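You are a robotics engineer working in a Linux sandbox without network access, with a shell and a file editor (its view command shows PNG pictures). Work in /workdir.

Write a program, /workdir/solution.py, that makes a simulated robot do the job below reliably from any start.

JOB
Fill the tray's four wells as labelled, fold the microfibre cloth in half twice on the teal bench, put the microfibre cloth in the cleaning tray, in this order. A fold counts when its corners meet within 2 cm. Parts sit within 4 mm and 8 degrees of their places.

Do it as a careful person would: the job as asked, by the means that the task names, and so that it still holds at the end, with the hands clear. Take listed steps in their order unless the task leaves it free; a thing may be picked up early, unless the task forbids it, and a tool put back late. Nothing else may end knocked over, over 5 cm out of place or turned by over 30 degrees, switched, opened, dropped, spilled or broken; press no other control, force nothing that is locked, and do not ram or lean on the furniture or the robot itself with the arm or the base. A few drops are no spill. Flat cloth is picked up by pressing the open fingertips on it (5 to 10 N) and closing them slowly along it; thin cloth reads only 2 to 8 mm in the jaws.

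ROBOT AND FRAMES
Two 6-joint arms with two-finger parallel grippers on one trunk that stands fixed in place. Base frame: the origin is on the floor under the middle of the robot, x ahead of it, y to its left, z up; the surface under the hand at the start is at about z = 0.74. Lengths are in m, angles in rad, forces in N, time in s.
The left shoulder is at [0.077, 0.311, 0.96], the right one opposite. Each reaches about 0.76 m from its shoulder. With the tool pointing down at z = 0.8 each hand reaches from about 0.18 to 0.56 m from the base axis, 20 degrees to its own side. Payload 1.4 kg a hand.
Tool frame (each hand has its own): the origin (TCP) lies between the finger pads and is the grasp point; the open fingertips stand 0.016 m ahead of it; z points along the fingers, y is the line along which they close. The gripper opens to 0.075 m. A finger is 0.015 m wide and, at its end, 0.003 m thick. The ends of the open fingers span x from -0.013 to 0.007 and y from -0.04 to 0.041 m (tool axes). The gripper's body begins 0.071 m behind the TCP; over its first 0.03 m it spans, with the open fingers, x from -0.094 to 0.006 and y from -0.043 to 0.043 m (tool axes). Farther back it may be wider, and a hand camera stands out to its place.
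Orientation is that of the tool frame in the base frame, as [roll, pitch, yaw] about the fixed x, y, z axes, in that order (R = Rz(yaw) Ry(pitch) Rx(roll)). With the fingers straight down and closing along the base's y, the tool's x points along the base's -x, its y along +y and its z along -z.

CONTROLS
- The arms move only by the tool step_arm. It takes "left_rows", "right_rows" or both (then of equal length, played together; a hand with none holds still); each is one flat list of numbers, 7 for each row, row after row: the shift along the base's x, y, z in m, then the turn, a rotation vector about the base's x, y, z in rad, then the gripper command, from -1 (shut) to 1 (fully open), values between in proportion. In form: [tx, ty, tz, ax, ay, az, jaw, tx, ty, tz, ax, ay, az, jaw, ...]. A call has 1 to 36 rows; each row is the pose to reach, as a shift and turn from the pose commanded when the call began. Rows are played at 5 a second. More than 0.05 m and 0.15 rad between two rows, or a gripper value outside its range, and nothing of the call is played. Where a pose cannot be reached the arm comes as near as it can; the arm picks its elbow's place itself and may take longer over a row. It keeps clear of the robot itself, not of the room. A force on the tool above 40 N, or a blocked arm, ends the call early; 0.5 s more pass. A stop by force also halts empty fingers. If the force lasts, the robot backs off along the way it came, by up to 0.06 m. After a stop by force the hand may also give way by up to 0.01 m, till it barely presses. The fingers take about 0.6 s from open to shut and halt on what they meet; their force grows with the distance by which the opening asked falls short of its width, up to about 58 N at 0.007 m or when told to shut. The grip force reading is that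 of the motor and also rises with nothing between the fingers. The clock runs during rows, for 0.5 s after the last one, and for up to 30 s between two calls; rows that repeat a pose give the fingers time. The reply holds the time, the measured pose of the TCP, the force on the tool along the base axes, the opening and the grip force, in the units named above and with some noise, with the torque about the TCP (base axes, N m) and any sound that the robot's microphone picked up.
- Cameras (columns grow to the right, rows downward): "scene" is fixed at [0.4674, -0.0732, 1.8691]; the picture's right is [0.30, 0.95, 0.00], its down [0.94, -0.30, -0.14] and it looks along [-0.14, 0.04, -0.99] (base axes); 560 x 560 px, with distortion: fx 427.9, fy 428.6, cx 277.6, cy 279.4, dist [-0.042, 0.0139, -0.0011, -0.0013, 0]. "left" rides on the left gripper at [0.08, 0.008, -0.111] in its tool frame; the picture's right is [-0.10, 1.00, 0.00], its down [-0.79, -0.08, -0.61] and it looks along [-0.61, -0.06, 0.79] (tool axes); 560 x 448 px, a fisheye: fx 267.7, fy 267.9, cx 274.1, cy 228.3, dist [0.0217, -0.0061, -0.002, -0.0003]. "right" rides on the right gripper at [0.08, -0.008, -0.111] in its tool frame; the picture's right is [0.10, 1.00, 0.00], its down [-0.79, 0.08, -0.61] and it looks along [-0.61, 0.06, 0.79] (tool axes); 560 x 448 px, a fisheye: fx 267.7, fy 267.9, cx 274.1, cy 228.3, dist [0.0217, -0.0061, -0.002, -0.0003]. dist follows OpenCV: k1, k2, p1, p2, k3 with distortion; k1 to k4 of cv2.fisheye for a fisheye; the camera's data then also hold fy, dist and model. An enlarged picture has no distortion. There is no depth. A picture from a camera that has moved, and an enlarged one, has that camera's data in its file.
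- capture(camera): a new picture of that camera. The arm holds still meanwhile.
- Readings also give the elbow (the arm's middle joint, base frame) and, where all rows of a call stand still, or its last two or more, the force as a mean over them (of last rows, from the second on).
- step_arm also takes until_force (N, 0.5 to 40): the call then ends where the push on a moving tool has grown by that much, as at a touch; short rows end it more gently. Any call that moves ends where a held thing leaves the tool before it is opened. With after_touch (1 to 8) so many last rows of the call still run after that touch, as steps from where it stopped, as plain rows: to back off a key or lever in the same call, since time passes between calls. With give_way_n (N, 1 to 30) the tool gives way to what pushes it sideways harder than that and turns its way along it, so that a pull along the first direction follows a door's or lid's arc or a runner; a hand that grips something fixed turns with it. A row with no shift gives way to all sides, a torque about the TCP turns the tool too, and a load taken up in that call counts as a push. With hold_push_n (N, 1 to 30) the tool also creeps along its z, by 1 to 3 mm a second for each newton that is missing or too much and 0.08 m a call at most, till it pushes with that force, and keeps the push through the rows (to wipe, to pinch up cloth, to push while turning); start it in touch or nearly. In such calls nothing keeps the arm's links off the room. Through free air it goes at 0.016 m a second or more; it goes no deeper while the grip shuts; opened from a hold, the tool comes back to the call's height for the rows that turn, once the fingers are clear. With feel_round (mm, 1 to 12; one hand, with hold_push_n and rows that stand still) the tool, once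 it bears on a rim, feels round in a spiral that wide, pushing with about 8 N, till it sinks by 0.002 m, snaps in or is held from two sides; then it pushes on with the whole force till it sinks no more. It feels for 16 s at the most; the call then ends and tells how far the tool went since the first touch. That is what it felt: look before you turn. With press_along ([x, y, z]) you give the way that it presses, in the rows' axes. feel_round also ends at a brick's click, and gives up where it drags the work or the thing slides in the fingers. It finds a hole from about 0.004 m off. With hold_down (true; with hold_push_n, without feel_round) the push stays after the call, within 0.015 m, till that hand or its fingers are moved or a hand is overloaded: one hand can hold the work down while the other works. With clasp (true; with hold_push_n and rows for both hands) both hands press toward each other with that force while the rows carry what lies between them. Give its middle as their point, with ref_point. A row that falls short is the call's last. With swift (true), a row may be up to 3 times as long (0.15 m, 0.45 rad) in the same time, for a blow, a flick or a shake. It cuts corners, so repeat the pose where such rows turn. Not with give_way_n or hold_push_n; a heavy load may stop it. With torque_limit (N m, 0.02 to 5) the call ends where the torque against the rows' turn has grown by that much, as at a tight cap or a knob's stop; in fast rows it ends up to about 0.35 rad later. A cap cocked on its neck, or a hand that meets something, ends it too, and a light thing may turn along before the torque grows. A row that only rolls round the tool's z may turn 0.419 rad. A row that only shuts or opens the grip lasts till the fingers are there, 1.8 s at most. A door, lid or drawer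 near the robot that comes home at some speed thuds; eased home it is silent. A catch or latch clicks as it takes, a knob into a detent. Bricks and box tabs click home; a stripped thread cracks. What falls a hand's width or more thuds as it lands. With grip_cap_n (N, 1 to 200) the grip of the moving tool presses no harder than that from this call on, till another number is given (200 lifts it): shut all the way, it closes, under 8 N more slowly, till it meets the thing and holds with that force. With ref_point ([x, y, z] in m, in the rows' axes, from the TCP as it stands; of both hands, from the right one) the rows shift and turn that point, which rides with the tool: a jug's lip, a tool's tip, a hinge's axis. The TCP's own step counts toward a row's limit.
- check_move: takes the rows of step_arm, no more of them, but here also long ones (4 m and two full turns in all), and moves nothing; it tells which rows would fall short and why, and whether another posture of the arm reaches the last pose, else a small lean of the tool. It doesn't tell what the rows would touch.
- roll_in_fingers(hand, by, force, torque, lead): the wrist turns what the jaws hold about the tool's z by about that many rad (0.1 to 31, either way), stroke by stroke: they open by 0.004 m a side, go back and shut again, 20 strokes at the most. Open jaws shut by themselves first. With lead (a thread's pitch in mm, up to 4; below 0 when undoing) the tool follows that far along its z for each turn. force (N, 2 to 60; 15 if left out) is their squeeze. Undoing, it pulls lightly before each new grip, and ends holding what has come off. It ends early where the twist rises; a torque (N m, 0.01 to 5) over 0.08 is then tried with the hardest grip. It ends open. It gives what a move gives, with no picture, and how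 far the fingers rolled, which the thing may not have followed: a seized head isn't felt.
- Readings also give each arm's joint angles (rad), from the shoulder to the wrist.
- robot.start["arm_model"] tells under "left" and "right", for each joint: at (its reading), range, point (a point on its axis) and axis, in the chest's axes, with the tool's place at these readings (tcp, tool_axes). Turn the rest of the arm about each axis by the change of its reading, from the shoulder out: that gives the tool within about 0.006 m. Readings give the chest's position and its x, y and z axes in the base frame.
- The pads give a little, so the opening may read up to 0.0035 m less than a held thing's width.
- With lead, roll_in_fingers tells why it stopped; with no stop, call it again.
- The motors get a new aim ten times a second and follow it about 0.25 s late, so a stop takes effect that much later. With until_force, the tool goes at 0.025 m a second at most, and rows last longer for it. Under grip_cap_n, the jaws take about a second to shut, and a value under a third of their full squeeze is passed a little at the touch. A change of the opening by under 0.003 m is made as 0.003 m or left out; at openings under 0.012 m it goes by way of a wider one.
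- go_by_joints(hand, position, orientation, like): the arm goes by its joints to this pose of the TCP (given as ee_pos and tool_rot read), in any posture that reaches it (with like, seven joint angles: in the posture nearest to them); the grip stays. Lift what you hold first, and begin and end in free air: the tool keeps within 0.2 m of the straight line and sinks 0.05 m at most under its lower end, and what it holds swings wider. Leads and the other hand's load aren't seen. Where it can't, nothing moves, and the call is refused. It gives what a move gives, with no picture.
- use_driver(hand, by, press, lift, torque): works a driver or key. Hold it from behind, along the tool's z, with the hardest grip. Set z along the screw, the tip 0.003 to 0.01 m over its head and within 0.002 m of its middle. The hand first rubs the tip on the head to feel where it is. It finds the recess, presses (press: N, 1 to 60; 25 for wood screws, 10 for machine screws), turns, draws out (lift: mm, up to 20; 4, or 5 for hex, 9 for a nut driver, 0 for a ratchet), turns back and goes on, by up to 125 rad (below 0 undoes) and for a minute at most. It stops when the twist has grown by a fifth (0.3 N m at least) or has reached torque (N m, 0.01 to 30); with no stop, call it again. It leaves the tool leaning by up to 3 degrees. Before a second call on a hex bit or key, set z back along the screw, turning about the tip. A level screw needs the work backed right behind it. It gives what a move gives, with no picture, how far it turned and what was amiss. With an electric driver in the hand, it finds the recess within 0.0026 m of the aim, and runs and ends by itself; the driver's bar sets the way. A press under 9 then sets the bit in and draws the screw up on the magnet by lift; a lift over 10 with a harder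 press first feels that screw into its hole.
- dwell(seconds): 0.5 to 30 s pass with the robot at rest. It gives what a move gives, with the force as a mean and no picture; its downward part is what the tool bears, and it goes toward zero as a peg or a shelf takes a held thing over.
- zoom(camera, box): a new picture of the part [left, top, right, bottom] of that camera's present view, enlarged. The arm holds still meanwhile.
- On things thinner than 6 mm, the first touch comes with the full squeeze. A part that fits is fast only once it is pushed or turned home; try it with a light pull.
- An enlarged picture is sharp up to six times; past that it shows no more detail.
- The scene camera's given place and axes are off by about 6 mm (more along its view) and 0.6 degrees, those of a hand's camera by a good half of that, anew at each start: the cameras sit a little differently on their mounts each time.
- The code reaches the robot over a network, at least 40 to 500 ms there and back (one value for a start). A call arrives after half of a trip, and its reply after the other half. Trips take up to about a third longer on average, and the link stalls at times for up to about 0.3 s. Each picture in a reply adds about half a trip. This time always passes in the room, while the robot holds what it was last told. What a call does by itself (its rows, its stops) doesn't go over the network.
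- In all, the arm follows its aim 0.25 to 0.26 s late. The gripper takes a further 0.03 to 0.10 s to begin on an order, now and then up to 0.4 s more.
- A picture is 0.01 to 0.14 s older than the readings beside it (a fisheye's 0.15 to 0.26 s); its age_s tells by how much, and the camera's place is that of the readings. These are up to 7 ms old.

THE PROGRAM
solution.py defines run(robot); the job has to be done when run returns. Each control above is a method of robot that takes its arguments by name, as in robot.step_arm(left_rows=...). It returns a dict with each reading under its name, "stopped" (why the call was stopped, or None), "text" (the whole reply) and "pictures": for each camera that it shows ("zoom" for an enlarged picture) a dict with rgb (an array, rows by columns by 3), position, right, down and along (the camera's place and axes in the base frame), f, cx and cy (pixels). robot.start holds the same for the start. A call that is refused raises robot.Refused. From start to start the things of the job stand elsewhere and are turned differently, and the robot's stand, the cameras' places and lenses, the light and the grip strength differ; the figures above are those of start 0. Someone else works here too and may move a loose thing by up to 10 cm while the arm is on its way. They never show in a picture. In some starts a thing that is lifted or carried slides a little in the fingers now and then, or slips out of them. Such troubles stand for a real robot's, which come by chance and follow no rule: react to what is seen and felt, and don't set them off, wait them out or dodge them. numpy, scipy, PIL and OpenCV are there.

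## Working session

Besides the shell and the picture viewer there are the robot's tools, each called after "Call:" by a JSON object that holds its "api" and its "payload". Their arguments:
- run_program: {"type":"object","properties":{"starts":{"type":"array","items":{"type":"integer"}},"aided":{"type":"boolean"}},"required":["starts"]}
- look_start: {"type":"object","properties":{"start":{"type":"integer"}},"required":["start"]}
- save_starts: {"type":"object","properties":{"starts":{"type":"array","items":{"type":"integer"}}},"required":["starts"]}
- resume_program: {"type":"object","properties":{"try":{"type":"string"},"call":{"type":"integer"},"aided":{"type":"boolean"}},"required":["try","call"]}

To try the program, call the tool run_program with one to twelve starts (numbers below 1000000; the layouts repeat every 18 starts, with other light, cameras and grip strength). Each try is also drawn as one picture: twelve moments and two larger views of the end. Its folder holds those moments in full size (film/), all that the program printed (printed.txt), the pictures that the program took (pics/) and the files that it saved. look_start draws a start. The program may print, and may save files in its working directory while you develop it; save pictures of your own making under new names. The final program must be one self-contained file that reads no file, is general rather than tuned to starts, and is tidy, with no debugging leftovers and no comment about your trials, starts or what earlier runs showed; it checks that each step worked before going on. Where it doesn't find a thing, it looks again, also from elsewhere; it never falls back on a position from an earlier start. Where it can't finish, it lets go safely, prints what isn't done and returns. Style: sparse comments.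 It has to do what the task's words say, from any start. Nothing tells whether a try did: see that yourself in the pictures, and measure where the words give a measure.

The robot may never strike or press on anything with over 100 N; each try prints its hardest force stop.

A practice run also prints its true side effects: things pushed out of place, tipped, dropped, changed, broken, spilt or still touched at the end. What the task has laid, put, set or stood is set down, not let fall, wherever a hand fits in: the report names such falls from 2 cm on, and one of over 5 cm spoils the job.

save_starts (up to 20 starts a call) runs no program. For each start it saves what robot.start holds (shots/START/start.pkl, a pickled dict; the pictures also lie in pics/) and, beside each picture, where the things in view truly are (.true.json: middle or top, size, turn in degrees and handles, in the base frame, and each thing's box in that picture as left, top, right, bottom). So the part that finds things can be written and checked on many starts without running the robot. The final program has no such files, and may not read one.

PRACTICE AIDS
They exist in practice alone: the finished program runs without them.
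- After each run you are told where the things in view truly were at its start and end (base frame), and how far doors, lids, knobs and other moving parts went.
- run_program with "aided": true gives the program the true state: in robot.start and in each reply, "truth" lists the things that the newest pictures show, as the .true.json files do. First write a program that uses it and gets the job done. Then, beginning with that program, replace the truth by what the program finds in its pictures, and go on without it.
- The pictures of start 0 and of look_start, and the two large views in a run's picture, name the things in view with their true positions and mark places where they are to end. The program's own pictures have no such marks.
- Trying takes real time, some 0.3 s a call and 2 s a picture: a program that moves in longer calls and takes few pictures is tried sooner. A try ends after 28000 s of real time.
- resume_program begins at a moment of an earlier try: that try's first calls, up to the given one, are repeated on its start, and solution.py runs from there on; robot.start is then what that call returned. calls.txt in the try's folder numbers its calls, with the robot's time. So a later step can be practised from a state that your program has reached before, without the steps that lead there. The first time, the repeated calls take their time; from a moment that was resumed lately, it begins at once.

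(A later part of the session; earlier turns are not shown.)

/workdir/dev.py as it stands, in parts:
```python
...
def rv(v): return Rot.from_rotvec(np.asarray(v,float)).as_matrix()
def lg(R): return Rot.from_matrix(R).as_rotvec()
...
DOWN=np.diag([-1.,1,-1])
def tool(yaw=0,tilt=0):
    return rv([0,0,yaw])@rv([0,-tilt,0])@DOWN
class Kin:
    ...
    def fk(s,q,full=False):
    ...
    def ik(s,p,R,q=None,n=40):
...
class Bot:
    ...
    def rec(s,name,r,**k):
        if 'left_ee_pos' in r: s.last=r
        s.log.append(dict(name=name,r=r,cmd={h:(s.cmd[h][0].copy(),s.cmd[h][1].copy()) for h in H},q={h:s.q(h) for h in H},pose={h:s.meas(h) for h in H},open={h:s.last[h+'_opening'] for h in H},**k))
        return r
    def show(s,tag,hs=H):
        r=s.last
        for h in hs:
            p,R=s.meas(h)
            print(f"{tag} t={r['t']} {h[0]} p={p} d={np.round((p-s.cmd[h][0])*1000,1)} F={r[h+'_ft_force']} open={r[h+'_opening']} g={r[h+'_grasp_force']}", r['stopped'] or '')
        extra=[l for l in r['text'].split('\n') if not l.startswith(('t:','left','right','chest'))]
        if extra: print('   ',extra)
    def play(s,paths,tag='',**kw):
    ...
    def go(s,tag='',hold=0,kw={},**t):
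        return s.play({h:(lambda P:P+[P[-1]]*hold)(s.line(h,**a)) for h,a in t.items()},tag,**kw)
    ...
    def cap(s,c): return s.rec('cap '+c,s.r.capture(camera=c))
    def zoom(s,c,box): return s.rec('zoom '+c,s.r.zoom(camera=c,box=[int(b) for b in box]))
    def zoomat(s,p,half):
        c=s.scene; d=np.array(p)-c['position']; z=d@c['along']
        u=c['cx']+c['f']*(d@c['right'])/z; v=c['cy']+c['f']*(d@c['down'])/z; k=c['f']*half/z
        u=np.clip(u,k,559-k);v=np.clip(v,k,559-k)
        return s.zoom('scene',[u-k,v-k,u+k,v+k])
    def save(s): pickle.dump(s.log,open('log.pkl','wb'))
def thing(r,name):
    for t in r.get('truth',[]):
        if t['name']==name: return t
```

View /workdir/tmp/a.png

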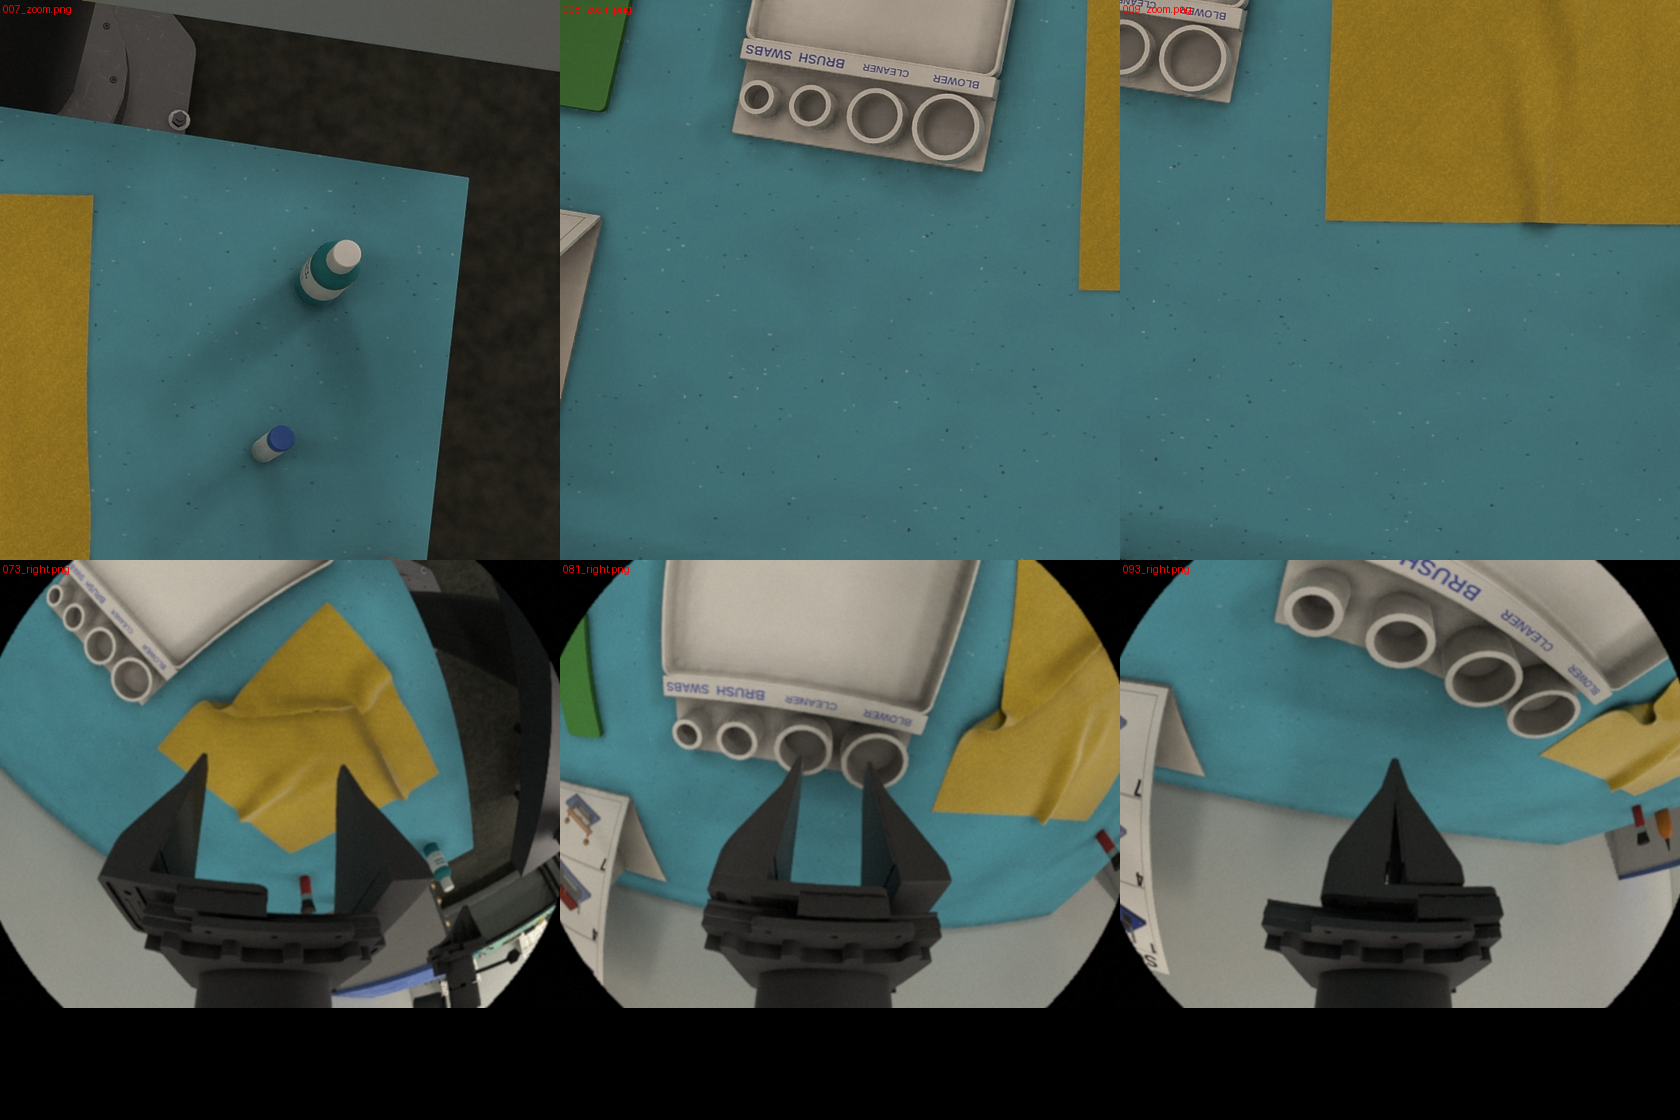

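```bash
cd /workdir; cat > vis.py <<'EOF'
import numpy as np, cv2
from scipy.spatial import cKDTree
from scipy import ndimage as ndi
from dev import rv, lg
BENCH=0.74
class Cam:
    def __init__(s,pic):
        s.rgb=pic['rgb']; s.p=np.array(pic['position'],float)
        u,_,v=np.linalg.svd(np.array([pic['right'],pic['down'],pic['along']],float).T); s.R=u@v
        s.f=np.array([pic['f'],pic.get('fy',pic['f'])]); s.c=np.array([pic['cx'],pic['cy']])
        s.model=pic.get('model'); s.k=np.array(pic.get('dist',[]),float)
    def bend(s,x):
        r2=(x**2).sum(-1,keepdims=True); k=s.k
        if s.model=='radial':
            a,b=x[...,:1],x[...,1:]
            return x*(1+k[0]*r2+k[1]*r2**2+k[4]*r2**3)+np.concatenate([2*k[2]*a*b+k[3]*(r2+2*a*a),k[2]*(r2+2*b*b)+2*k[3]*a*b],-1)
        return x
    def pix(s,X):
        X=np.asarray(X,float)
        if s.model=='fisheye':
            r=np.linalg.norm(X[...,:2],axis=-1,keepdims=True)+1e-12; t=np.arctan2(r,X[...,2:]); k=s.k
            x=X[...,:2]/r*t*(1+k[0]*t**2+k[1]*t**4+k[2]*t**6+k[3]*t**8)
            x=np.where(t<1.35,x,9)
        else: x=s.bend(X[...,:2]/np.maximum(X[...,2:],1e-3))
        return x*s.f+s.c
    def project(s,P): return s.pix((np.asarray(P,float)-s.p)@s.R)
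    def dirs(s,uv):
        d=(np.asarray(uv,float)-s.c)/s.f
        if s.model=='fisheye':
            r=np.linalg.norm(d,axis=-1,keepdims=True)+1e-12; t=r.copy(); k=s.k
            for _ in range(8): t=r/(1+k[0]*t**2+k[1]*t**4+k[2]*t**6+k[3]*t**8)
            return np.concatenate([d/r*np.sin(t),np.cos(t)],-1)
        x=d.copy()
        for _ in range(6): x=x+d-s.bend(x)
        X=np.concatenate([x,np.ones_like(x[...,:1])],-1)
        return X/np.linalg.norm(X,axis=-1,keepdims=True)
    def ground(s,uv,z=BENCH):
        d=s.dirs(uv)@s.R.T
        return s.p+d*((z-s.p[2])/np.minimum(d[...,2:],-1e-3))
def teal(rgb):
    c=cv2.medianBlur(rgb,5).astype(np.float32)+2
    r,g,b=c[...,0],c[...,1],c[...,2]
    return (r<0.82*g)&(b>0.75*g)&(b<1.4*g)&(g>40)
def specks(rgb,sig=1.0,thr=4.0,er=5):
    m=ndi.binary_closing(teal(rgb),iterations=2)
    m=cv2.erode(m.astype(np.uint8),np.ones((2*er+1,2*er+1),np.uint8),borderValue=0)>0
    if m.sum()<500: return np.zeros((0,2)),np.zeros(0)
    g=np.log(rgb.astype(np.float32)@np.float32([0.3,0.4,0.3])+8)
    d=cv2.GaussianBlur(g,(0,0),sig)-cv2.GaussianBlur(g,(0,0),2.0*sig)
    d/=1.48*np.median(np.abs(d[m]))+1e-6
    a=np.abs(d)
    y,x=np.nonzero(m&(a>thr)&(a>=cv2.dilate(a,np.ones((7,7),np.uint8))))
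    sg=np.sign(d[y,x]); c=d[y,x]
    xx=d[y,x+1]+d[y,x-1]-2*c; yy=d[y+1,x]+d[y-1,x]-2*c; xy=(d[y+1,x+1]+d[y-1,x-1]-d[y+1,x-1]-d[y-1,x+1])/4
    ok=(xx*yy-xy**2)>0.13*(xx+yy)**2
    uv=np.c_[x-(d[y,x+1]-d[y,x-1])/(2*xx),y-(d[y+1,x]-d[y-1,x])/(2*yy)][ok]; c=c[ok]
    o=np.argsort(-np.abs(c))
    return uv[o],c[o]
def make_map(cams):
    P=[];S=[]
    for c in cams:
        uv,s=specks(c.rgb,1.0,4.5)
        p=c.ground(uv)
        if P and len(p):
            new=cKDTree(np.vstack(P)).query(p)[0]>0.002; p,s=p[new],s[new]
        P.append(p);S.append(s)
    return np.vstack(P),np.concatenate(S)
def skew(v):
    z=np.zeros(len(v))
    return np.stack([np.stack([z,-v[:,2],v[:,1]],1),np.stack([v[:,2],z,-v[:,0]],1),np.stack([-v[:,1],v[:,0],z],1)],1)
def plane_model(cam,d,pivot,x):
    R=rv(x[3:]); o=pivot+x[:3]+R@(cam.p-pivot); w=d@(R@cam.R).T
    wz=np.minimum(w[:,2],-0.05); t=(BENCH-o[2])/wz; g=o+w*t[:,None]
    A=np.zeros((len(d),2,3)); A[:,0,0]=A[:,1,1]=1; A[:,:,2]=-w[:,:2]/wz[:,None]
    J=np.concatenate([A,-A@skew(g-pivot-x[:3])],2)
    N=(A@A.transpose(0,2,1))*(t[:,None,None]*0.7/cam.f[0])**2+np.eye(2)*0.0004**2
    return g[:,:2],J,N,t,w[:,2]
def locate(cam,pivot,MP,MS,sp=0.009,sr=0.055,beam=120):
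    uv,s=specks(cam.rgb,1.1,3.8)
    d=cam.dirs(uv)
    g,J,N,t,wz=plane_model(cam,d,pivot,np.zeros(6))
    trees={k:(cKDTree(MP[MS*k>0,:2]),MP[MS*k>0,:2]) for k in(1,-1)}
    near=cKDTree(MP[:,:2]).query(g)[0] if len(g) else np.zeros(0)
    ok=(t<0.5)&(wz<-0.3)&(near<0.03)
    d,s,g,J,N,t=d[ok],s[ok],g[ok],J[ok],N[ok],t[ok]
    if len(d)<6: return None
    P0=np.diag([sp**2]*3+[sr**2]*3)
    X=np.zeros((1,6));P=P0[None];L=np.zeros(1)
    dens=1500.
    for i in np.argsort(-np.minimum(np.abs(s),9)/np.sqrt(t))[:45]:
        tree,pts=trees[int(np.sign(s[i]))]
        m=g[i]+X@J[i].T; PJ=P@J[i].T; S=J[i]@PJ+2*N[i]; Si=np.linalg.inv(S)
        k=min(24 if len(X)<beam else 6,len(pts))
        e=pts[tree.query(m,k)[1]]-m[:,None]
        l=np.log(0.6/(2*np.pi*dens))-0.5*np.log(np.linalg.det(S))[:,None]-0.5*np.einsum('bki,bij,bkj->bk',e,Si,e)
        l=np.c_[l,np.full(len(X),np.log(0.4))]+L[:,None]
        top=np.argsort(-l.ravel())[:beam]; b,c=np.divmod(top,k+1); hit=c<k
        K=(PJ@Si)[b]*hit[:,None,None]
        X=X[b]+np.einsum('bij,bj->bi',K,e[b,np.minimum(c,k-1)]); P=P[b]-K@PJ[b].transpose(0,2,1); L=l.ravel()[top]
    x=X[0].copy(); C=P[0]; score=L[0]
    sg=np.sign(s).astype(int)
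    first=g+J@x
    for it in range(6):
        g,J,N,t,_=plane_model(cam,d,pivot,x)
        ref=first if it==0 else g
        m=np.zeros_like(g)
        for k in(1,-1): m[sg==k]=trees[k][1][trees[k][0].query(ref[sg==k])[1]]
        S=N+J@C@J.transpose(0,2,1); e=m-ref
        inl=np.einsum('ni,nij,nj->n',e,np.linalg.inv(S),e)<8
        W=np.linalg.inv(N[inl]); Ji=J[inl]
        C=np.linalg.inv(np.einsum('nia,nij,njb->ab',Ji,W,Ji)+np.linalg.inv(P0))
        dx=C@(np.einsum('nia,nij,nj->a',Ji,W,(m-g)[inl])-np.linalg.solve(P0,x))
        x=np.r_[x[:3]+dx[:3],lg(rv(dx[3:])@rv(x[3:]))]
    return dict(x=x,C=C,score=score,n=int(inl.sum()),of=len(d),rms=np.sqrt(np.mean((m-g)[inl]**2)) if inl.any() else 0)
EOF
cat > tmp/l.py <<'EOF'
import sys,time; sys.path.insert(0,'/workdir')
from dev import *; from vis import *
out={}
for run in sys.argv[1:]:
    log=pickle.load(open(f'runs/{run}/log.pkl','rb'))
    MP,MS=make_map([Cam(e['r']['pictures']['zoom']) for e in log if e['name']=='zoom scene'])
    print(run,len(MP))
    res=[]
    for e in log:
        for h in H:
            if e['name']=='cap '+h:
                t=time.time(); r=locate(Cam(e['r']['pictures'][h]),e['pose'][h][0],MP,MS)
                if r is None: print(h,'none'); continue
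                print(h[0],np.round(e['pose'][h][0],2),f"sc {r['score']:5.1f} n {r['n']:3d}/{r['of']:3d} rms {r['rms']*1e3:.2f}",np.round(r['x'][:3]*1e3,1),np.round(np.degrees(r['x'][3:]),1),np.round(np.sqrt(np.diag(r['C']))*[1e3,1e3,1e3,57,57,57],1)[2:5])
                res.append((h,e['q'][h],e['pose'][h],e['cmd'][h],r))
    pickle.dump(res,open(f'tmp/loc_{run}.pkl','wb'))
EOF
python3 tmp/l.py 004_start14 004_start3
```

```text
004_start14 822
l [ 0.47 -0.02  0.93] sc 110.0 n  72/ 80 rms 0.46 [-8.  12.4 -8.1] [0.6 1.8 2.4] [0.2 0.1 0.1]
l [ 0.47 -0.02  0.93] sc 108.7 n  80/ 91 rms 0.39 [-8.2 12.2 -4.6] [0.4 1.7 2.1] [0.2 0.1 0.1]
l [ 0.46 -0.03  0.93] sc 110.5 n  76/ 85 rms 0.46 [-8.3 12.2 -4.7] [0.4 1.8 2.1] [0.3 0.1 0.1]
l [ 0.46 -0.03  0.93] sc 105.7 n  78/ 91 rms 0.35 [-8.1 12.2 -4.7] [0.4 1.8 2.1] [0.3 0.1 0.1]
l [ 0.4  -0.03  0.94] sc 102.7 n  59/ 67 rms 0.33 [-8.4 10.8 -4.4] [0.5 1.9 1.9] [0.4 0.1 0.1]
l [ 0.47 -0.04  0.95] sc 109.7 n  72/ 77 rms 0.40 [-8.3  8.9 -5.4] [-0.2  1.7  1.7] [0.3 0.1 0.1]
l [ 0.38 -0.1   0.94] sc 112.1 n  53/ 57 rms 0.39 [-5.9 11.8 -5. ] [0.9 1.5 2. ] [0.6 0.2 0.2]
l [ 0.46 -0.13  0.84] sc  85.7 n  54/ 67 rms 0.49 [-4.9 12.  -7.1] [1.  2.1 1.7] [0.2 0.1 0.1]
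l [ 0.47 -0.14  0.86] sc 104.5 n  68/ 79 rms 0.49 [-4.9 11.5 -7. ] [0.7 1.7 1.7] [0.2 0.1 0.1]
l [ 0.47 -0.14  0.86] sc 104.4 n  65/ 80 rms 0.38 [-2.8 14.5 -7.5] [1.  2.  2.1] [0.2 0.1 0.1]
l [ 0.47 -0.14  0.86] sc 104.9 n  67/ 79 rms 0.32 [-3.  14.4 -7.5] [1. 2. 2.] [0.2 0.1 0.1]
l [0.5  0.16 0.86] sc 147.6 n  97/119 rms 0.25 [-10.9   6.9  -6.4] [-0.8  1.9  1.4] [0.2 0.1 0.1]
l [ 0.37 -0.12  0.77] sc  49.1 n  18/ 18 rms 0.38 [-2.7 13.7 -6.9] [1.2 1.8 1.9] [0.7 0.2 0.5]
l [0.39 0.29 0.85] sc 150.8 n 108/125 rms 0.31 [-9.6  5.6 -1. ] [-0.5  0.8  2. ] [0.3 0.1 0.1]
l [0.45 0.36 0.86] sc 115.9 n  69/ 91 rms 0.42 [-10.9   0.6  -5.5] [-1.7  1.   1.4] [0.5 0.2 0.1]
l [0.49 0.05 0.88] sc 116.4 n  61/ 65 rms 0.48 [-6.8 12.1 -5.6] [0.1 2.  2. ] [0.2 0.1 0.1]
l [ 0.35 -0.1   0.77] sc 118.6 n  46/ 60 rms 0.57 [-8.2  9.8 -4.6] [0.5 1.2 2. ] [0.4 0.1 0.2]
l [0.49 0.1  0.87] sc 155.9 n 140/167 rms 0.31 [-8.1  9.5 -1.7] [0.2 1.  2.3] [0.1 0.1 0.1]
l [ 0.35 -0.06  0.78] sc  57.7 n  21/ 28 rms 0.24 [-6.4 12.5 -6.6] [0.5 1.6 1.6] [0.6 0.2 0.5]
left none
l [ 0.45 -0.13  0.77] sc  11.3 n   7/  8 rms 0.46 [ 1.3  8.8 -5.5] [1.5 1.  0.4] [3.9 1.2 1.4]
l [0.42 0.08 0.85] sc 147.3 n 126/164 rms 0.40 [-8.1  8.1 -1.8] [0.2 1.1 2. ] [0.2 0.1 0. ]
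r [ 0.31 -0.3   0.95] sc  85.0 n  31/ 31 rms 0.39 [-8.2  3.   3.3] [1.9 1.5 0.6] [0.6 0.2 0.6]
r [ 0.44 -0.18  0.94] sc  90.0 n  36/ 41 rms 0.42 [-6.2 -2.3  1.2] [0.7 1.8 0.5] [0.4 0.3 0.2]
r [ 0.34 -0.17  0.92] sc 119.2 n  41/ 43 rms 0.42 [-7.9 -2.   1.5] [0.4 2.5 0.6] [0.5 0.2 0.4]
r [ 0.38 -0.29  0.82] sc  73.5 n  32/ 50 rms 0.49 [-9.3  4.   0.1] [1.6 1.8 1.6] [0.3 0.1 0.2]
r [ 0.54 -0.33  0.83] sc  86.1 n  36/ 47 rms 0.35 [-7.   2.1  0.6] [1.6 1.4 0.9] [0.3 0.2 0.1]
r [ 0.47 -0.19  0.91] sc  25.0 n  16/ 26 rms 0.35 [-9.7 -0.5 -1.3] [0.8 2.4 1.2] [0.7 0.2 0.2]
r [ 0.35 -0.16  0.91] sc 113.2 n  40/ 47 rms 0.36 [-6.  -4.6 -0.8] [0.1 1.8 0.5] [0.5 0.2 0.2]
r [ 0.41 -0.19  0.85] sc  11.3 n   8/ 17 rms 0.10 [-9.8  0.  -3.7] [0.2 2.4 1.8] [2.4 1.7 1.3]
r [ 0.35 -0.12  0.92] sc 113.7 n  49/ 58 rms 0.36 [-7.3 -2.6  1.1] [0.1 1.8 0.5] [0.3 0.1 0.2]
r [ 0.6  -0.38  0.82] sc 132.4 n  56/ 63 rms 0.40 [-7.8  2.5 -1.6] [1.4 1.3 1.4] [0.2 0.1 0.1]
r [ 0.39 -0.04  0.93] sc  57.4 n  29/ 36 rms 0.76 [-9.3 -4.4 -5.4] [-1.3  1.9  1.4] [0.5 0.1 0.3]
r [ 0.44 -0.17  0.89] sc  99.8 n  41/ 49 rms 0.38 [-7.3 -0.8  1.1] [0.6 1.7 0.9] [0.3 0.2 0.2]
r [ 0.57 -0.11  0.84] sc  86.8 n  39/ 47 rms 0.59 [-8.8 -2.4 -3.3] [-0.3  2.   1.6] [0.4 0.1 0.1]
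r [ 0.41 -0.07  0.94] sc  54.9 n  25/ 27 rms 0.47 [-5.6 -5.2 -1.9] [-0.6  1.9  0.8] [0.7 0.2 0.2]
r [ 0.42 -0.26  0.81] sc  96.2 n  30/ 36 rms 0.27 [-8.3  4.3  3.4] [2.  1.7 1.1] [0.5 0.2 0.3]
r [0.36 0.07 0.93] sc  53.0 n  28/ 40 rms 0.52 [-4.9 -8.  -5.4] [-1.3  1.2  1. ] [1.  0.3 0.2]
r [ 0.56 -0.34  0.87] sc 105.0 n  59/ 66 rms 0.48 [-7.8  2.4 -0. ] [1.6 1.6 1.5] [0.3 0.1 0.1]
r [ 0.35 -0.17  0.88] sc 119.6 n  39/ 44 rms 0.41 [-6.5 -2.3  0.6] [0.7 2.1 0.7] [0.5 0.2 0.3]
r [ 0.54 -0.28  0.82] sc  90.0 n  45/ 57 rms 0.47 [-7.2  1.3  1.6] [1.8 1.6 1.1] [0.3 0.1 0.1]
r [ 0.37 -0.37  0.94] sc  49.0 n  23/ 29 rms 0.39 [-8.6  4.1 -2. ] [1.5 1.2 1.5] [0.4 0.3 0.3]
r [ 0.4  -0.24  0.94] sc  17.9 n  12/ 16 rms 0.33 [-9.1  0.1 -2.6] [0.7 2.7 1.4] [1.3 0.3 0.3]
r [ 0.39 -0.31  0.9 ] sc  71.5 n  27/ 28 rms 0.42 [-8.9  2.4 -1.1] [1.1 0.9 1.4] [0.3 0.2 0.4]
004_start3 1005
l [ 0.47 -0.02  0.93] sc 107.3 n  56/ 58 rms 0.25 [ -6.9  13.3 -16.1] [ 4.8  3.3 -0.5] [0.3 0.2 0.1]
l [ 0.47 -0.02  0.94] sc 107.5 n  67/ 71 rms 0.36 [-2.   9.5  0. ] [ 2.6  0.5 -0.5] [0.4 0.1 0.1]
l [ 0.47 -0.02  0.94] sc 104.0 n  61/ 67 rms 0.44 [-2.4  9.9 -0.4] [ 2.5  0.5 -0.4] [0.4 0.2 0.2]
l [ 0.39 -0.16  0.91] sc 127.0 n  53/ 56 rms 0.47 [ 0.5 12.9 -4. ] [ 2.9 -0.3 -0.5] [0.7 0.4 0.1]
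l [ 0.46 -0.18  0.84] sc 126.2 n  50/ 53 rms 0.46 [ -2.6  14.7 -11. ] [ 3.5  0.7 -0.5] [0.2 0.2 0.1]
l [ 0.46 -0.18  0.84] sc 133.1 n  57/ 64 rms 0.34 [ 5.2  4.1 19.8] [-0.6 -3.  -0.5] [0.2 0.1 0.1]
l [ 0.45 -0.18  0.83] sc 121.9 n  47/ 53 rms 0.31 [-2.2 13.7 -7.4] [ 2.9  0.1 -0.5] [0.2 0.2 0.1]
l [ 0.25 -0.2   0.85] sc  48.2 n  17/ 18 rms 0.07 [ 6.2 13.2 -9.7] [ 3.1 -0.7 -0.4] [2.1 0.7 0.8]
l [ 0.39 -0.02  0.95] sc  90.5 n  35/ 37 rms 0.41 [-4.7  6.6 -4.3] [ 2.8 -0.7 -0.5] [1.5 0.4 0.4]
l [ 0.26 -0.17  0.91] sc  92.4 n  33/ 39 rms 0.15 [ 6.6 11.2 -3.1] [ 3.  -1.  -0.5] [1.2 0.5 0.2]
l [0.28 0.11 0.93] sc  90.0 n  33/ 33 rms 0.31 [1.5 6.9 1.4] [ 2.2  0.1 -0.8] [1.5 0.3 0.5]
l [ 0.3  -0.19  0.89] sc  82.4 n  27/ 28 rms 0.16 [ 5.4 12.6 -5.4] [ 2.7 -0.7 -0.3] [1.3 0.6 0.4]
l [ 0.48 -0.24  0.88] sc  98.2 n  38/ 44 rms 0.38 [ -1.3  12.5 -11.9] [ 2.8  0.3 -0.1] [0.3 0.3 0.1]
l [ 0.33 -0.27  0.9 ] sc  43.7 n  17/ 18 rms 0.14 [ 4.2 14.1 -7.9] [ 3.5 -1.1 -0.2] [1.5 0.7 0.8]
l [ 0.33 -0.27  0.89] sc  61.2 n  23/ 23 rms 0.26 [ 4.7 14.8 -8.6] [ 3.1 -0.7 -0.3] [1.1 0.3 0.3]
l [ 0.32 -0.27  0.89] sc  56.8 n  21/ 22 rms 0.32 [ 4.5 14.6 -8.2] [ 3.1 -0.7 -0.3] [1.1 0.4 0.5]
l [ 0.32 -0.27  0.89] sc  56.8 n  22/ 24 rms 0.26 [ 4.9 14.1 -7.9] [ 3.2 -0.8 -0.3] [1.  0.3 0.2]
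l [ 0.33 -0.26  0.89] sc  66.2 n  23/ 23 rms 0.15 [ 5.3 10.8 -4.5] [ 2.6 -0.8 -0.5] [1.  0.4 0.5]
l [ 0.33 -0.26  0.9 ] sc  53.7 n  20/ 20 rms 0.23 [ 4.5 14.1 -7.9] [ 3.1 -0.6 -0.4] [1.2 0.4 0.6]
l [ 0.24 -0.06  0.88] sc  84.3 n  31/ 32 rms 0.80 [6.6 7.8 1.1] [ 3.1 -0.  -1. ] [0.9 0.3 0.2]
l [ 0.24 -0.18  0.9 ] sc  97.6 n  33/ 36 rms 0.11 [ 6.6 14.3 -7. ] [ 3.6 -0.6 -0.7] [1.3 0.5 0.4]
l [ 0.19 -0.22  0.87] sc  92.4 n  31/ 33 rms 0.13 [ 9.1 12.  -5.5] [ 3.3 -1.2 -0.6] [1.4 0.4 0.3]
r [ 0.54 -0.11  0.8 ] sc  25.5 n  12/ 13 rms 0.74 [-9.6  7.   6.9] [-2.3 -2.8  2. ] [1.3 0.7 0.3]
r [ 0.33 -0.05  0.83] sc  78.3 n  27/ 33 rms 0.29 [-8.7  0.2 10.8] [ 1.4 -3.6  1.8] [0.6 0.2 0.4]
r [ 0.33 -0.08  0.85] sc 109.4 n  39/ 43 rms 1.04 [-9.5  3.8  9.7] [ 2.  -3.   2.6] [0.4 0.1 0.2]
r [ 0.45 -0.14  0.87] sc 129.6 n  86/101 rms 0.41 [-6.4  4.6  6.2] [ 1.8 -3.3  2.1] [0.3 0.1 0.1]
r [ 0.45 -0.17  0.85] sc 132.2 n  70/ 80 rms 0.57 [-7.1  2.8  9. ] [ 0.6 -3.4  2.4] [0.3 0.1 0.1]
r [ 0.45 -0.25  0.85] sc 143.9 n  82/ 87 rms 0.41 [-4.6  2.5  7.1] [ 1.  -3.8  2.2] [0.2 0.1 0.1]
r [ 0.34 -0.06  0.93] sc  94.5 n  38/ 44 rms 0.60 [-6.1  3.8  7.9] [ 1.7 -3.3  1.9] [1.1 0.2 0.1]
r [ 0.32 -0.32  0.94] sc 125.2 n  64/ 65 rms 0.30 [-3.6  1.2  7.6] [ 0.5 -4.   2.3] [0.4 0.1 0.2]
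r [0.39 0.06 0.94] sc 115.2 n  64/ 71 rms 0.56 [-7.2  4.5  7.5] [ 1.9 -3.   1.8] [1.  0.2 0.2]
r [0.37 0.03 0.81] sc 152.7 n  83/ 96 rms 0.33 [-11.9   8.8   7.7] [ 1.8 -2.1  2.4] [0.1 0.1 0.1]
r [ 0.34 -0.33  0.87] sc 100.7 n  52/ 65 rms 0.23 [-4.9  3.1 10.4] [-0.3 -3.4  2.2] [0.3 0.1 0.2]
r [ 0.51 -0.15  0.83] sc  57.7 n  31/ 44 rms 0.65 [-7.   1.6 10.6] [ 0.5 -3.5  1.9] [0.4 0.1 0.1]
r [ 0.45 -0.15  0.94] sc  41.3 n  26/ 30 rms 0.87 [-9.4  6.  11.2] [ 0.4 -3.   2.1] [0.5 0.1 0.2]
r [ 0.47 -0.31  0.85] sc  99.3 n  41/ 48 rms 0.38 [-7.1  0.8 10.8] [-0.4 -3.7  2.2] [0.2 0.1 0.1]
r [ 0.61 -0.36  0.85] sc 135.5 n  86/107 rms 0.44 [-8.8 -4.7 12.3] [-1.2 -4.3  2.1] [0.4 0.1 0.1]
r [ 0.32 -0.3   0.94] sc 118.6 n  65/ 67 rms 0.33 [-2.7  1.5  7.7] [ 0.3 -4.   2. ] [0.3 0.1 0.2]
r [ 0.44 -0.18  0.94] sc 121.1 n  73/ 79 rms 0.40 [-4.5  2.9  6.9] [ 1.6 -3.5  1.8] [0.5 0.1 0.2]
r [ 0.33 -0.17  0.92] sc 129.7 n  62/ 66 rms 0.32 [-5.8  5.5  5.9] [ 1.8 -3.   1.9] [0.4 0.1 0.3]
r [ 0.37 -0.29  0.82] sc 148.5 n  66/ 90 rms 0.32 [-6.   4.1 10.6] [ 0.2 -3.4  2.5] [0.2 0.1 0.1]
r [ 0.54 -0.33  0.84] sc 133.5 n  55/ 62 rms 0.41 [-5.2  0.7  7.4] [ 0.1 -3.8  2.2] [0.3 0.1 0.1]
r [ 0.46 -0.2   0.91] sc  81.4 n  40/ 48 rms 0.79 [-6.6  4.4  8.7] [ 0.7 -3.1  2.2] [0.3 0.1 0.1]
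r [ 0.34 -0.16  0.91] sc 129.0 n  49/ 51 rms 0.43 [-5.3  3.8  6.3] [ 2.1 -3.   1.8] [0.7 0.3 0.2]
```

```bash
cd /workdir; python3 tmp/l.py 004_start2 > tmp/o.txt; cat > tmp/fit.py <<'EOF'
import sys,time; sys.path.insert(0,'/workdir')
from dev import *; from vis import *
s=pickle.load(open('shots/0/start.pkl','rb'))
K={h:Kin(s['arm_model'][h]) for h in H}
def grav(k,q):
    p,R,J,P=k.fk(q,True); A=J[3:].T
    ms=[(1.2,(P[1]+P[2])/2,1),(0.9,(P[2]+P[3])/2,2),(0.4,P[4],3),(0.35,P[5],4),(0.7,(P[5]*0.7+0.3*p),5)]
    return np.array([sum(A[i]@np.cross(c-P[i],[0,0,-9.8*m]) for m,c,l in ms if l>=i) for i in range(6)])
for run in ['004_start14','004_start2','004_start3']:
  res=pickle.load(open(f'tmp/loc_{run}.pkl','rb'))
  for h in H:
    D=[r for r in res if r[0]==h and r[4]['score']>40 and np.linalg.norm(r[2][0]-r[3][0])<0.03]
    if len(D)<12: continue
    for mode in ['off','off+sag','off+sag+back','off+sag+tq']:
        A=[];y=[];W=[]
        for _,q,(p,R),cmd,r in D:
            _,_,J,_=K[h].fk(q,True)
            qc,e=K[h].ik(*cmd,q)
            M=np.block([[np.eye(3),-skew((p-[0.45,0,0.74])[None])[0]],[np.zeros((3,3)),np.eye(3)]])
            Cm=np.block([[R,np.zeros((3,3))],[np.zeros((3,3)),R]])
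            F=[J*0.04,M*[.012,.012,.006,.004,.004,.01],Cm*[.003,.003,.003,.006,.006,.006]]
            if 'sag' in mode: F.append(J*grav(K[h],q)*[0,.005,.005,.02,.02,.02])
            if 'back' in mode: F.append(J*np.tanh((qc-q)/0.003)*0.01)
            if 'tq' in mode: F.append(J*(qc-q)*0.5)
            A.append(np.hstack(F));y.append(r['x']);W.append(np.linalg.cholesky(np.linalg.inv(r['C']+np.diag([.001]*3+[.004]*3)**2)).T)
        def solve(idx):
            a=np.vstack([W[i]@A[i] for i in idx]);b=np.concatenate([W[i]@y[i] for i in idx])
            return np.linalg.solve(a.T@a+np.eye(a.shape[1]),a.T@b)
        n=len(D); th=solve(range(n))
        E=np.array([y[i]-A[i]@solve([j for j in range(n) if j!=i]) for i in range(n)])
        print(run,h,n,mode.ljust(13),np.round(E.std(0)*[1e3,1e3,1e3,57,57,57],2),'off',np.round(th[:6]*0.04*57,1),np.round(th[18:],1))
    print('  cmd-meas mrad'); 
    dq=np.array([K[h].ik(*d[3],d[1])[0]-d[1] for d in D])*1e3
    for j in range(6): print('   ',j,np.round(np.sort(dq[:,j])).astype(int))
EOF
python3 tmp/fit.py
```

```text
004_start14 right 19 off           [0.61 0.72 0.72 0.27 0.24 0.24] off [-0.2  0.7  0.5  1.  -1.6 -0.9] []
004_start14 right 19 off+sag       [0.57 0.78 0.71 0.24 0.25 0.24] off [-0.3 -0.   0.6  1.1 -1.8 -0.9] [ 0.   0.1 -0.   0.4  0.4  0. ]
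004_start14 right 19 off+sag+back  [0.66 0.42 0.55 0.22 0.16 0.06] off [-0.3  0.2  0.   1.5 -1.9 -1.1] [ 0.   0.1 -0.   0.3  0.1 -0.  -0.3 -0.2 -0.  -0.2 -0.3 -0.2]
004_start14 right 19 off+sag+tq    [0.62 0.5  0.61 0.22 0.15 0.11] off [-0.3  0.1  0.1  1.4 -1.8 -1. ] [ 0.   0.2  0.   0.3  0.  -0.  -0.8 -0.2 -0.1 -0.2 -0.4 -0.2]
  cmd-meas mrad
    0 [-10 -10  -8  -8  -7  -4  -3  -3  -3  -1   4   5   6   7   8   8   9   9   9]
    1 [-28 -28 -27 -27 -26 -11  11  14  15  21  22  22  26  26  26  27  27  33  38]
    2 [-49 -27 -25 -24 -23 -23 -23 -20 -20  -2   8  10  10  12  13  13  14  17  17]
    3 [-25 -25 -23 -23 -23 -23 -21 -19  -4  -4  22  22  23  25  26  27  29  31  40]
    4 [-24 -23 -21 -21 -21 -21 -18 -18 -17 -14   2   7   9  11  16  19  21  21  22]
    5 [-19 -18 -18 -16 -15 -15 -14 -14 -14 -13 -13   8  15  16  17  19  20  20  23]
004_start2 right 22 off           [0.61 0.97 0.53 0.2  0.16 0.24] off [ 0.1  0.6  0.5 -2.7  0.4  3.9] []
004_start2 right 22 off+sag       [0.61 0.96 0.42 0.18 0.14 0.23] off [ 0.1 -0.4  0.8 -2.7  0.4  3.9] [ 0.   0.2 -0.1  0.4  1.3  0.1]
004_start2 right 22 off+sag+back  [0.57 0.52 0.44 0.14 0.09 0.1 ] off [ 0.1 -0.3  0.6 -2.6  0.3  3.8] [ 0.   0.2 -0.1  0.4  0.6  0.  -0.3 -0.1 -0.  -0.1 -0.3 -0.2]
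004_start2 right 22 off+sag+tq    [0.56 0.54 0.41 0.14 0.09 0.09] off [ 0.  -0.4  0.6 -2.5  0.4  3.8] [ 0.   0.2 -0.1  0.4  0.4  0.  -0.9 -0.1 -0.1 -0.2 -0.4 -0.3]
  cmd-meas mrad
    0 [-8 -6 -6 -4 -3 -3 -2 -2 -2  0  0  1  2  2  3  4  5  5  7  8 10 11]
    1 [-34 -33 -26 -19 -18 -18  -5  -3   2   3   9  14  15  19  20  20  23  23  26  27  34  45]
    2 [-37 -25 -23 -20 -19 -18 -17  -9  -3  -1   4  11  14  15  15  15  18  19  21  24  25  26]
    3 [-36 -28 -27 -26 -24 -22 -19 -19 -18 -17 -14 -11 -11 -10   2  11  13  15  16  20  23  36]
    4 [-19 -19 -19 -17 -16 -16 -15 -12  -7  -5  -1  12  13  14  16  18  20  21  21  21  22  22]
    5 [-21 -19 -18 -18 -16 -16 -16 -15 -14 -13   9  14  14  15  17  18  18  18  20  20  21  24]
004_start3 right 21 off           [0.95 1.12 0.43 0.21 0.18 0.24] off [-0.1  0.4  0.6 -4.  -0.7 -2.2] []
004_start3 right 21 off+sag       [1.11 0.97 0.41 0.2  0.14 0.25] off [-0.1 -0.6  0.8 -4.  -0.7 -2.2] [ 0.   0.2 -0.1  0.4  0.7 -0. ]
004_start3 right 21 off+sag+back  [0.87 0.85 0.33 0.16 0.12 0.16] off [-0.1 -0.5  1.1 -3.9 -0.7 -2.1] [ 0.   0.2 -0.4  0.4  0.3 -0.  -0.3 -0.1 -0.1 -0.1 -0.3 -0.2]
004_start3 right 21 off+sag+tq    [0.84 0.67 0.39 0.13 0.12 0.13] off [-0.1 -0.6  1.  -3.9 -0.7 -2.1] [ 0.   0.2 -0.2  0.4  0.1 -0.  -0.6 -0.1 -0.1 -0.1 -0.3 -0.2]
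  cmd-meas mrad
    0 [-18 -18 -15 -13 -12 -12  -9  -9  -8  -8  -7  -7  -6  -4  -2  -2  -2   1   3   5   6]
    1 [-24 -23 -19 -18 -16 -14 -13 -12  -9  -3  12  22  36  37  38  40  42  44  46  47  58]
    2 [-65 -51 -46 -45 -45 -35 -31 -29 -26 -22  -8   1   5   5   5   7   9  10  10  16  20]
    3 [-55 -44 -42 -37 -37 -11  -6   3   5   8   9  10  13  16  17  21  22  24  28  37  39]
    4 [-37 -34 -32 -30 -24 -24 -24 -23 -22 -15   0   4   5   5   7   9  11  13  14  15  17]
    5 [-22 -17 -17 -17 -12 -12 -11  -9  -9  -7  -7  13  14  15  16  20  21  22  23  25  29]
```

```bash
cd /workdir; sed -i 's/            print(f"{tag} t=/            say(f"{tag} t=/; s/if extra: print(/if extra: say(/' dev.py; cat >> dev.py <<'EOF'
def say(*a):
    with open('dev.txt','a') as f: print(*a,file=f)
EOF
cat > solution.py <<'EOF'
import sys; sys.path.insert(0,'/workdir')
from dev import *
def run(robot):
    b=Bot(robot); b.scene=robot.start['pictures']['scene']
    b.rec('start',robot.start)
    try: main(b,robot)
    finally: b.save()
def main(b,robot):
    b.go('park',left=dict(p=[0.12,0.58,1.0],R=tool(1.2,0)),right=dict(p=[0.12,-0.58,1.0],R=tool(-1.2,0)))
    b.cap('scene')
    for x in (0.35,0.7):
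        for y in (-0.45,-0.1,0.25):
            b.zoomat([x,y,0.74],0.22)
    tr=np.array(thing(robot.start,'cleaning tray')['centre'])
    b.zoomat(tr,0.17); b.zoomat(tr+[0.1,0,0],0.12)
    b.go('back',left=dict(p=[0.3,0.35,0.97],R=DOWN),right=dict(p=[0.3,-0.35,0.97],R=DOWN))
    b.go('there',hold=3,left=dict(p=[0.4,0.2,0.92],R=tool(0,0.3)),right=dict(p=tr+[0.05,0,0.1],R=tool(0,0.4)))
    q0={h:b.K[h].ik(*b.cmd[h],b.q(h))[0] for h in H}
    sg=np.array([1,1,-1,1,-1,1])
    for k,d in enumerate(list(range(0,60,6))+[60,60,60]+list(range(60,-40,-6))+[-40,-40]+[40,-40,20,-20,0,30,32,34,36,38,40,42]):
        b.play({h:[(*b.K[h].fk(q0[h]+sg*d*1e-3*[0.5,1,1,1,1,1]),0.075)] for h in H},'stair')
        b.log[-1]['qc']={h:q0[h]+sg*d*1e-3*[0.5,1,1,1,1,1] for h in H}
    for p,R in [(tr+[0.08,0,0.1],tool(0,0.4)),(tr+[0.08,0.04,0.09],tool(0.7,0.2)),(tr+[0.08,-0.04,0.09],tool(-0.7,0.2)),(tr+[0.02,0,0.15],tool(0,0.0)),(tr+[0.13,0,0.08],tool(0,0.55))]:
        b.go('tray',hold=4,right=dict(p=p,R=R))
        b.cap('right'); b.zoom('right',[130,20,430,320])
    b.go('up',right=dict(p=[0.35,-0.3,0.95],R=DOWN))
    for j in (0.075,0.04,0.0):
        b.go('jaw',hold=4,left=dict(j=j),right=dict(j=j))
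        for h in H: b.cap(h); b.zoom(h,[180,130,380,330])
    b.go('face',hold=3,left=dict(p=[0.35,0.05,0.93],R=tool(0,0),j=0.075),right=dict(p=[0.33,-0.2,0.97],R=tool(1.57,0.5),j=0.075))
    b.cap('right'); b.zoom('right',[130,130,430,430])
    b.go('face',hold=3,left=dict(p=[0.35,0.05,0.93],R=tool(-1.57,0),j=0.075))
    b.cap('right'); b.zoom('right',[130,130,430,430]); b.cap('left')
    b.go('back',right=dict(p=[0.3,-0.35,0.97],R=DOWN))
    b.go('back',left=dict(p=[0.3,0.25,0.97],R=DOWN))
    for n in ('air blower','screen cleaner','dust brush','swab tube'):
        c=np.array(thing(robot.start,n)['centre']); az=np.arctan2(c[1]-0.3,c[0]-0.06); e=np.array([np.cos(az),np.sin(az),0])
        p=c-0.06*e; p[2]=0.89
        b.go('item',hold=4,left=dict(p=p,R=tool(az,0.5)))
        b.cap('left'); b.zoom('left',[180,30,380,230])
EOF
```

```text
(no output)
```

Call:
{"api": "run_program", "payload": {"starts": [5], "aided": true}}

```text
start 5: the program ran to its end; ended at 132 s after 108 calls; force stops 0; side effects: none; picture: runs/005_start5/film.png
truly, at the start (base frame, m): air blower middle [0.613, 0.305, 0.792], turned -54.0 degrees; screen cleaner middle [0.427, 0.417, 0.794], turned 116.0 degrees; dust brush middle [0.452, 0.228, 0.781], turned 15.0 degrees; swab tube middle [0.479, 0.302, 0.779], turned -125.0 degrees; microfibre cloth middle [0.51, 0.041, 0.742], its own corners [[0.321, 0.159, 0.741], [0.388, -0.146, 0.741], [0.699, -0.074, 0.741], [0.63, 0.223, 0.741]], 99% lying open; teal bench top [0.598, -0.275, 0.74], turned -90.0 degrees; tray top [0.413, -0.265, 0.744], turned -90.0 degrees; cleaning tray middle [0.45, -0.265, 0.754], turned -90.0 degrees
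truly, at the end (base frame, m): air blower middle [0.613, 0.305, 0.792], turned -54.0 degrees; screen cleaner middle [0.427, 0.417, 0.794], turned 116.0 degrees; dust brush middle [0.452, 0.228, 0.781], turned 15.0 degrees; swab tube middle [0.479, 0.302, 0.779], turned -125.0 degrees; microfibre cloth middle [0.51, 0.041, 0.742], its own corners [[0.321, 0.159, 0.741], [0.388, -0.146, 0.741], [0.699, -0.074, 0.741], [0.63, 0.223, 0.741]], 99% lying open; teal bench top [0.598, -0.275, 0.74], turned -90.0 degrees; tray top [0.413, -0.265, 0.744], turned -90.0 degrees; cleaning tray middle [0.45, -0.265, 0.754], turned -90.0 degrees; white phone middle [0.383, -0.54, 0.745], turned -90.0 degrees; green pad middle [0.523, -0.5, 0.744], turned 0.0 degrees; bridge bar middle [0.314, -0.665, 0.745], turned -90.0 degrees; thumb nut middle [0.37, -0.665, 0.747], turned 0.0 degrees; thumb nut middle [0.428, -0.665, 0.747], turned 0.0 degrees
```

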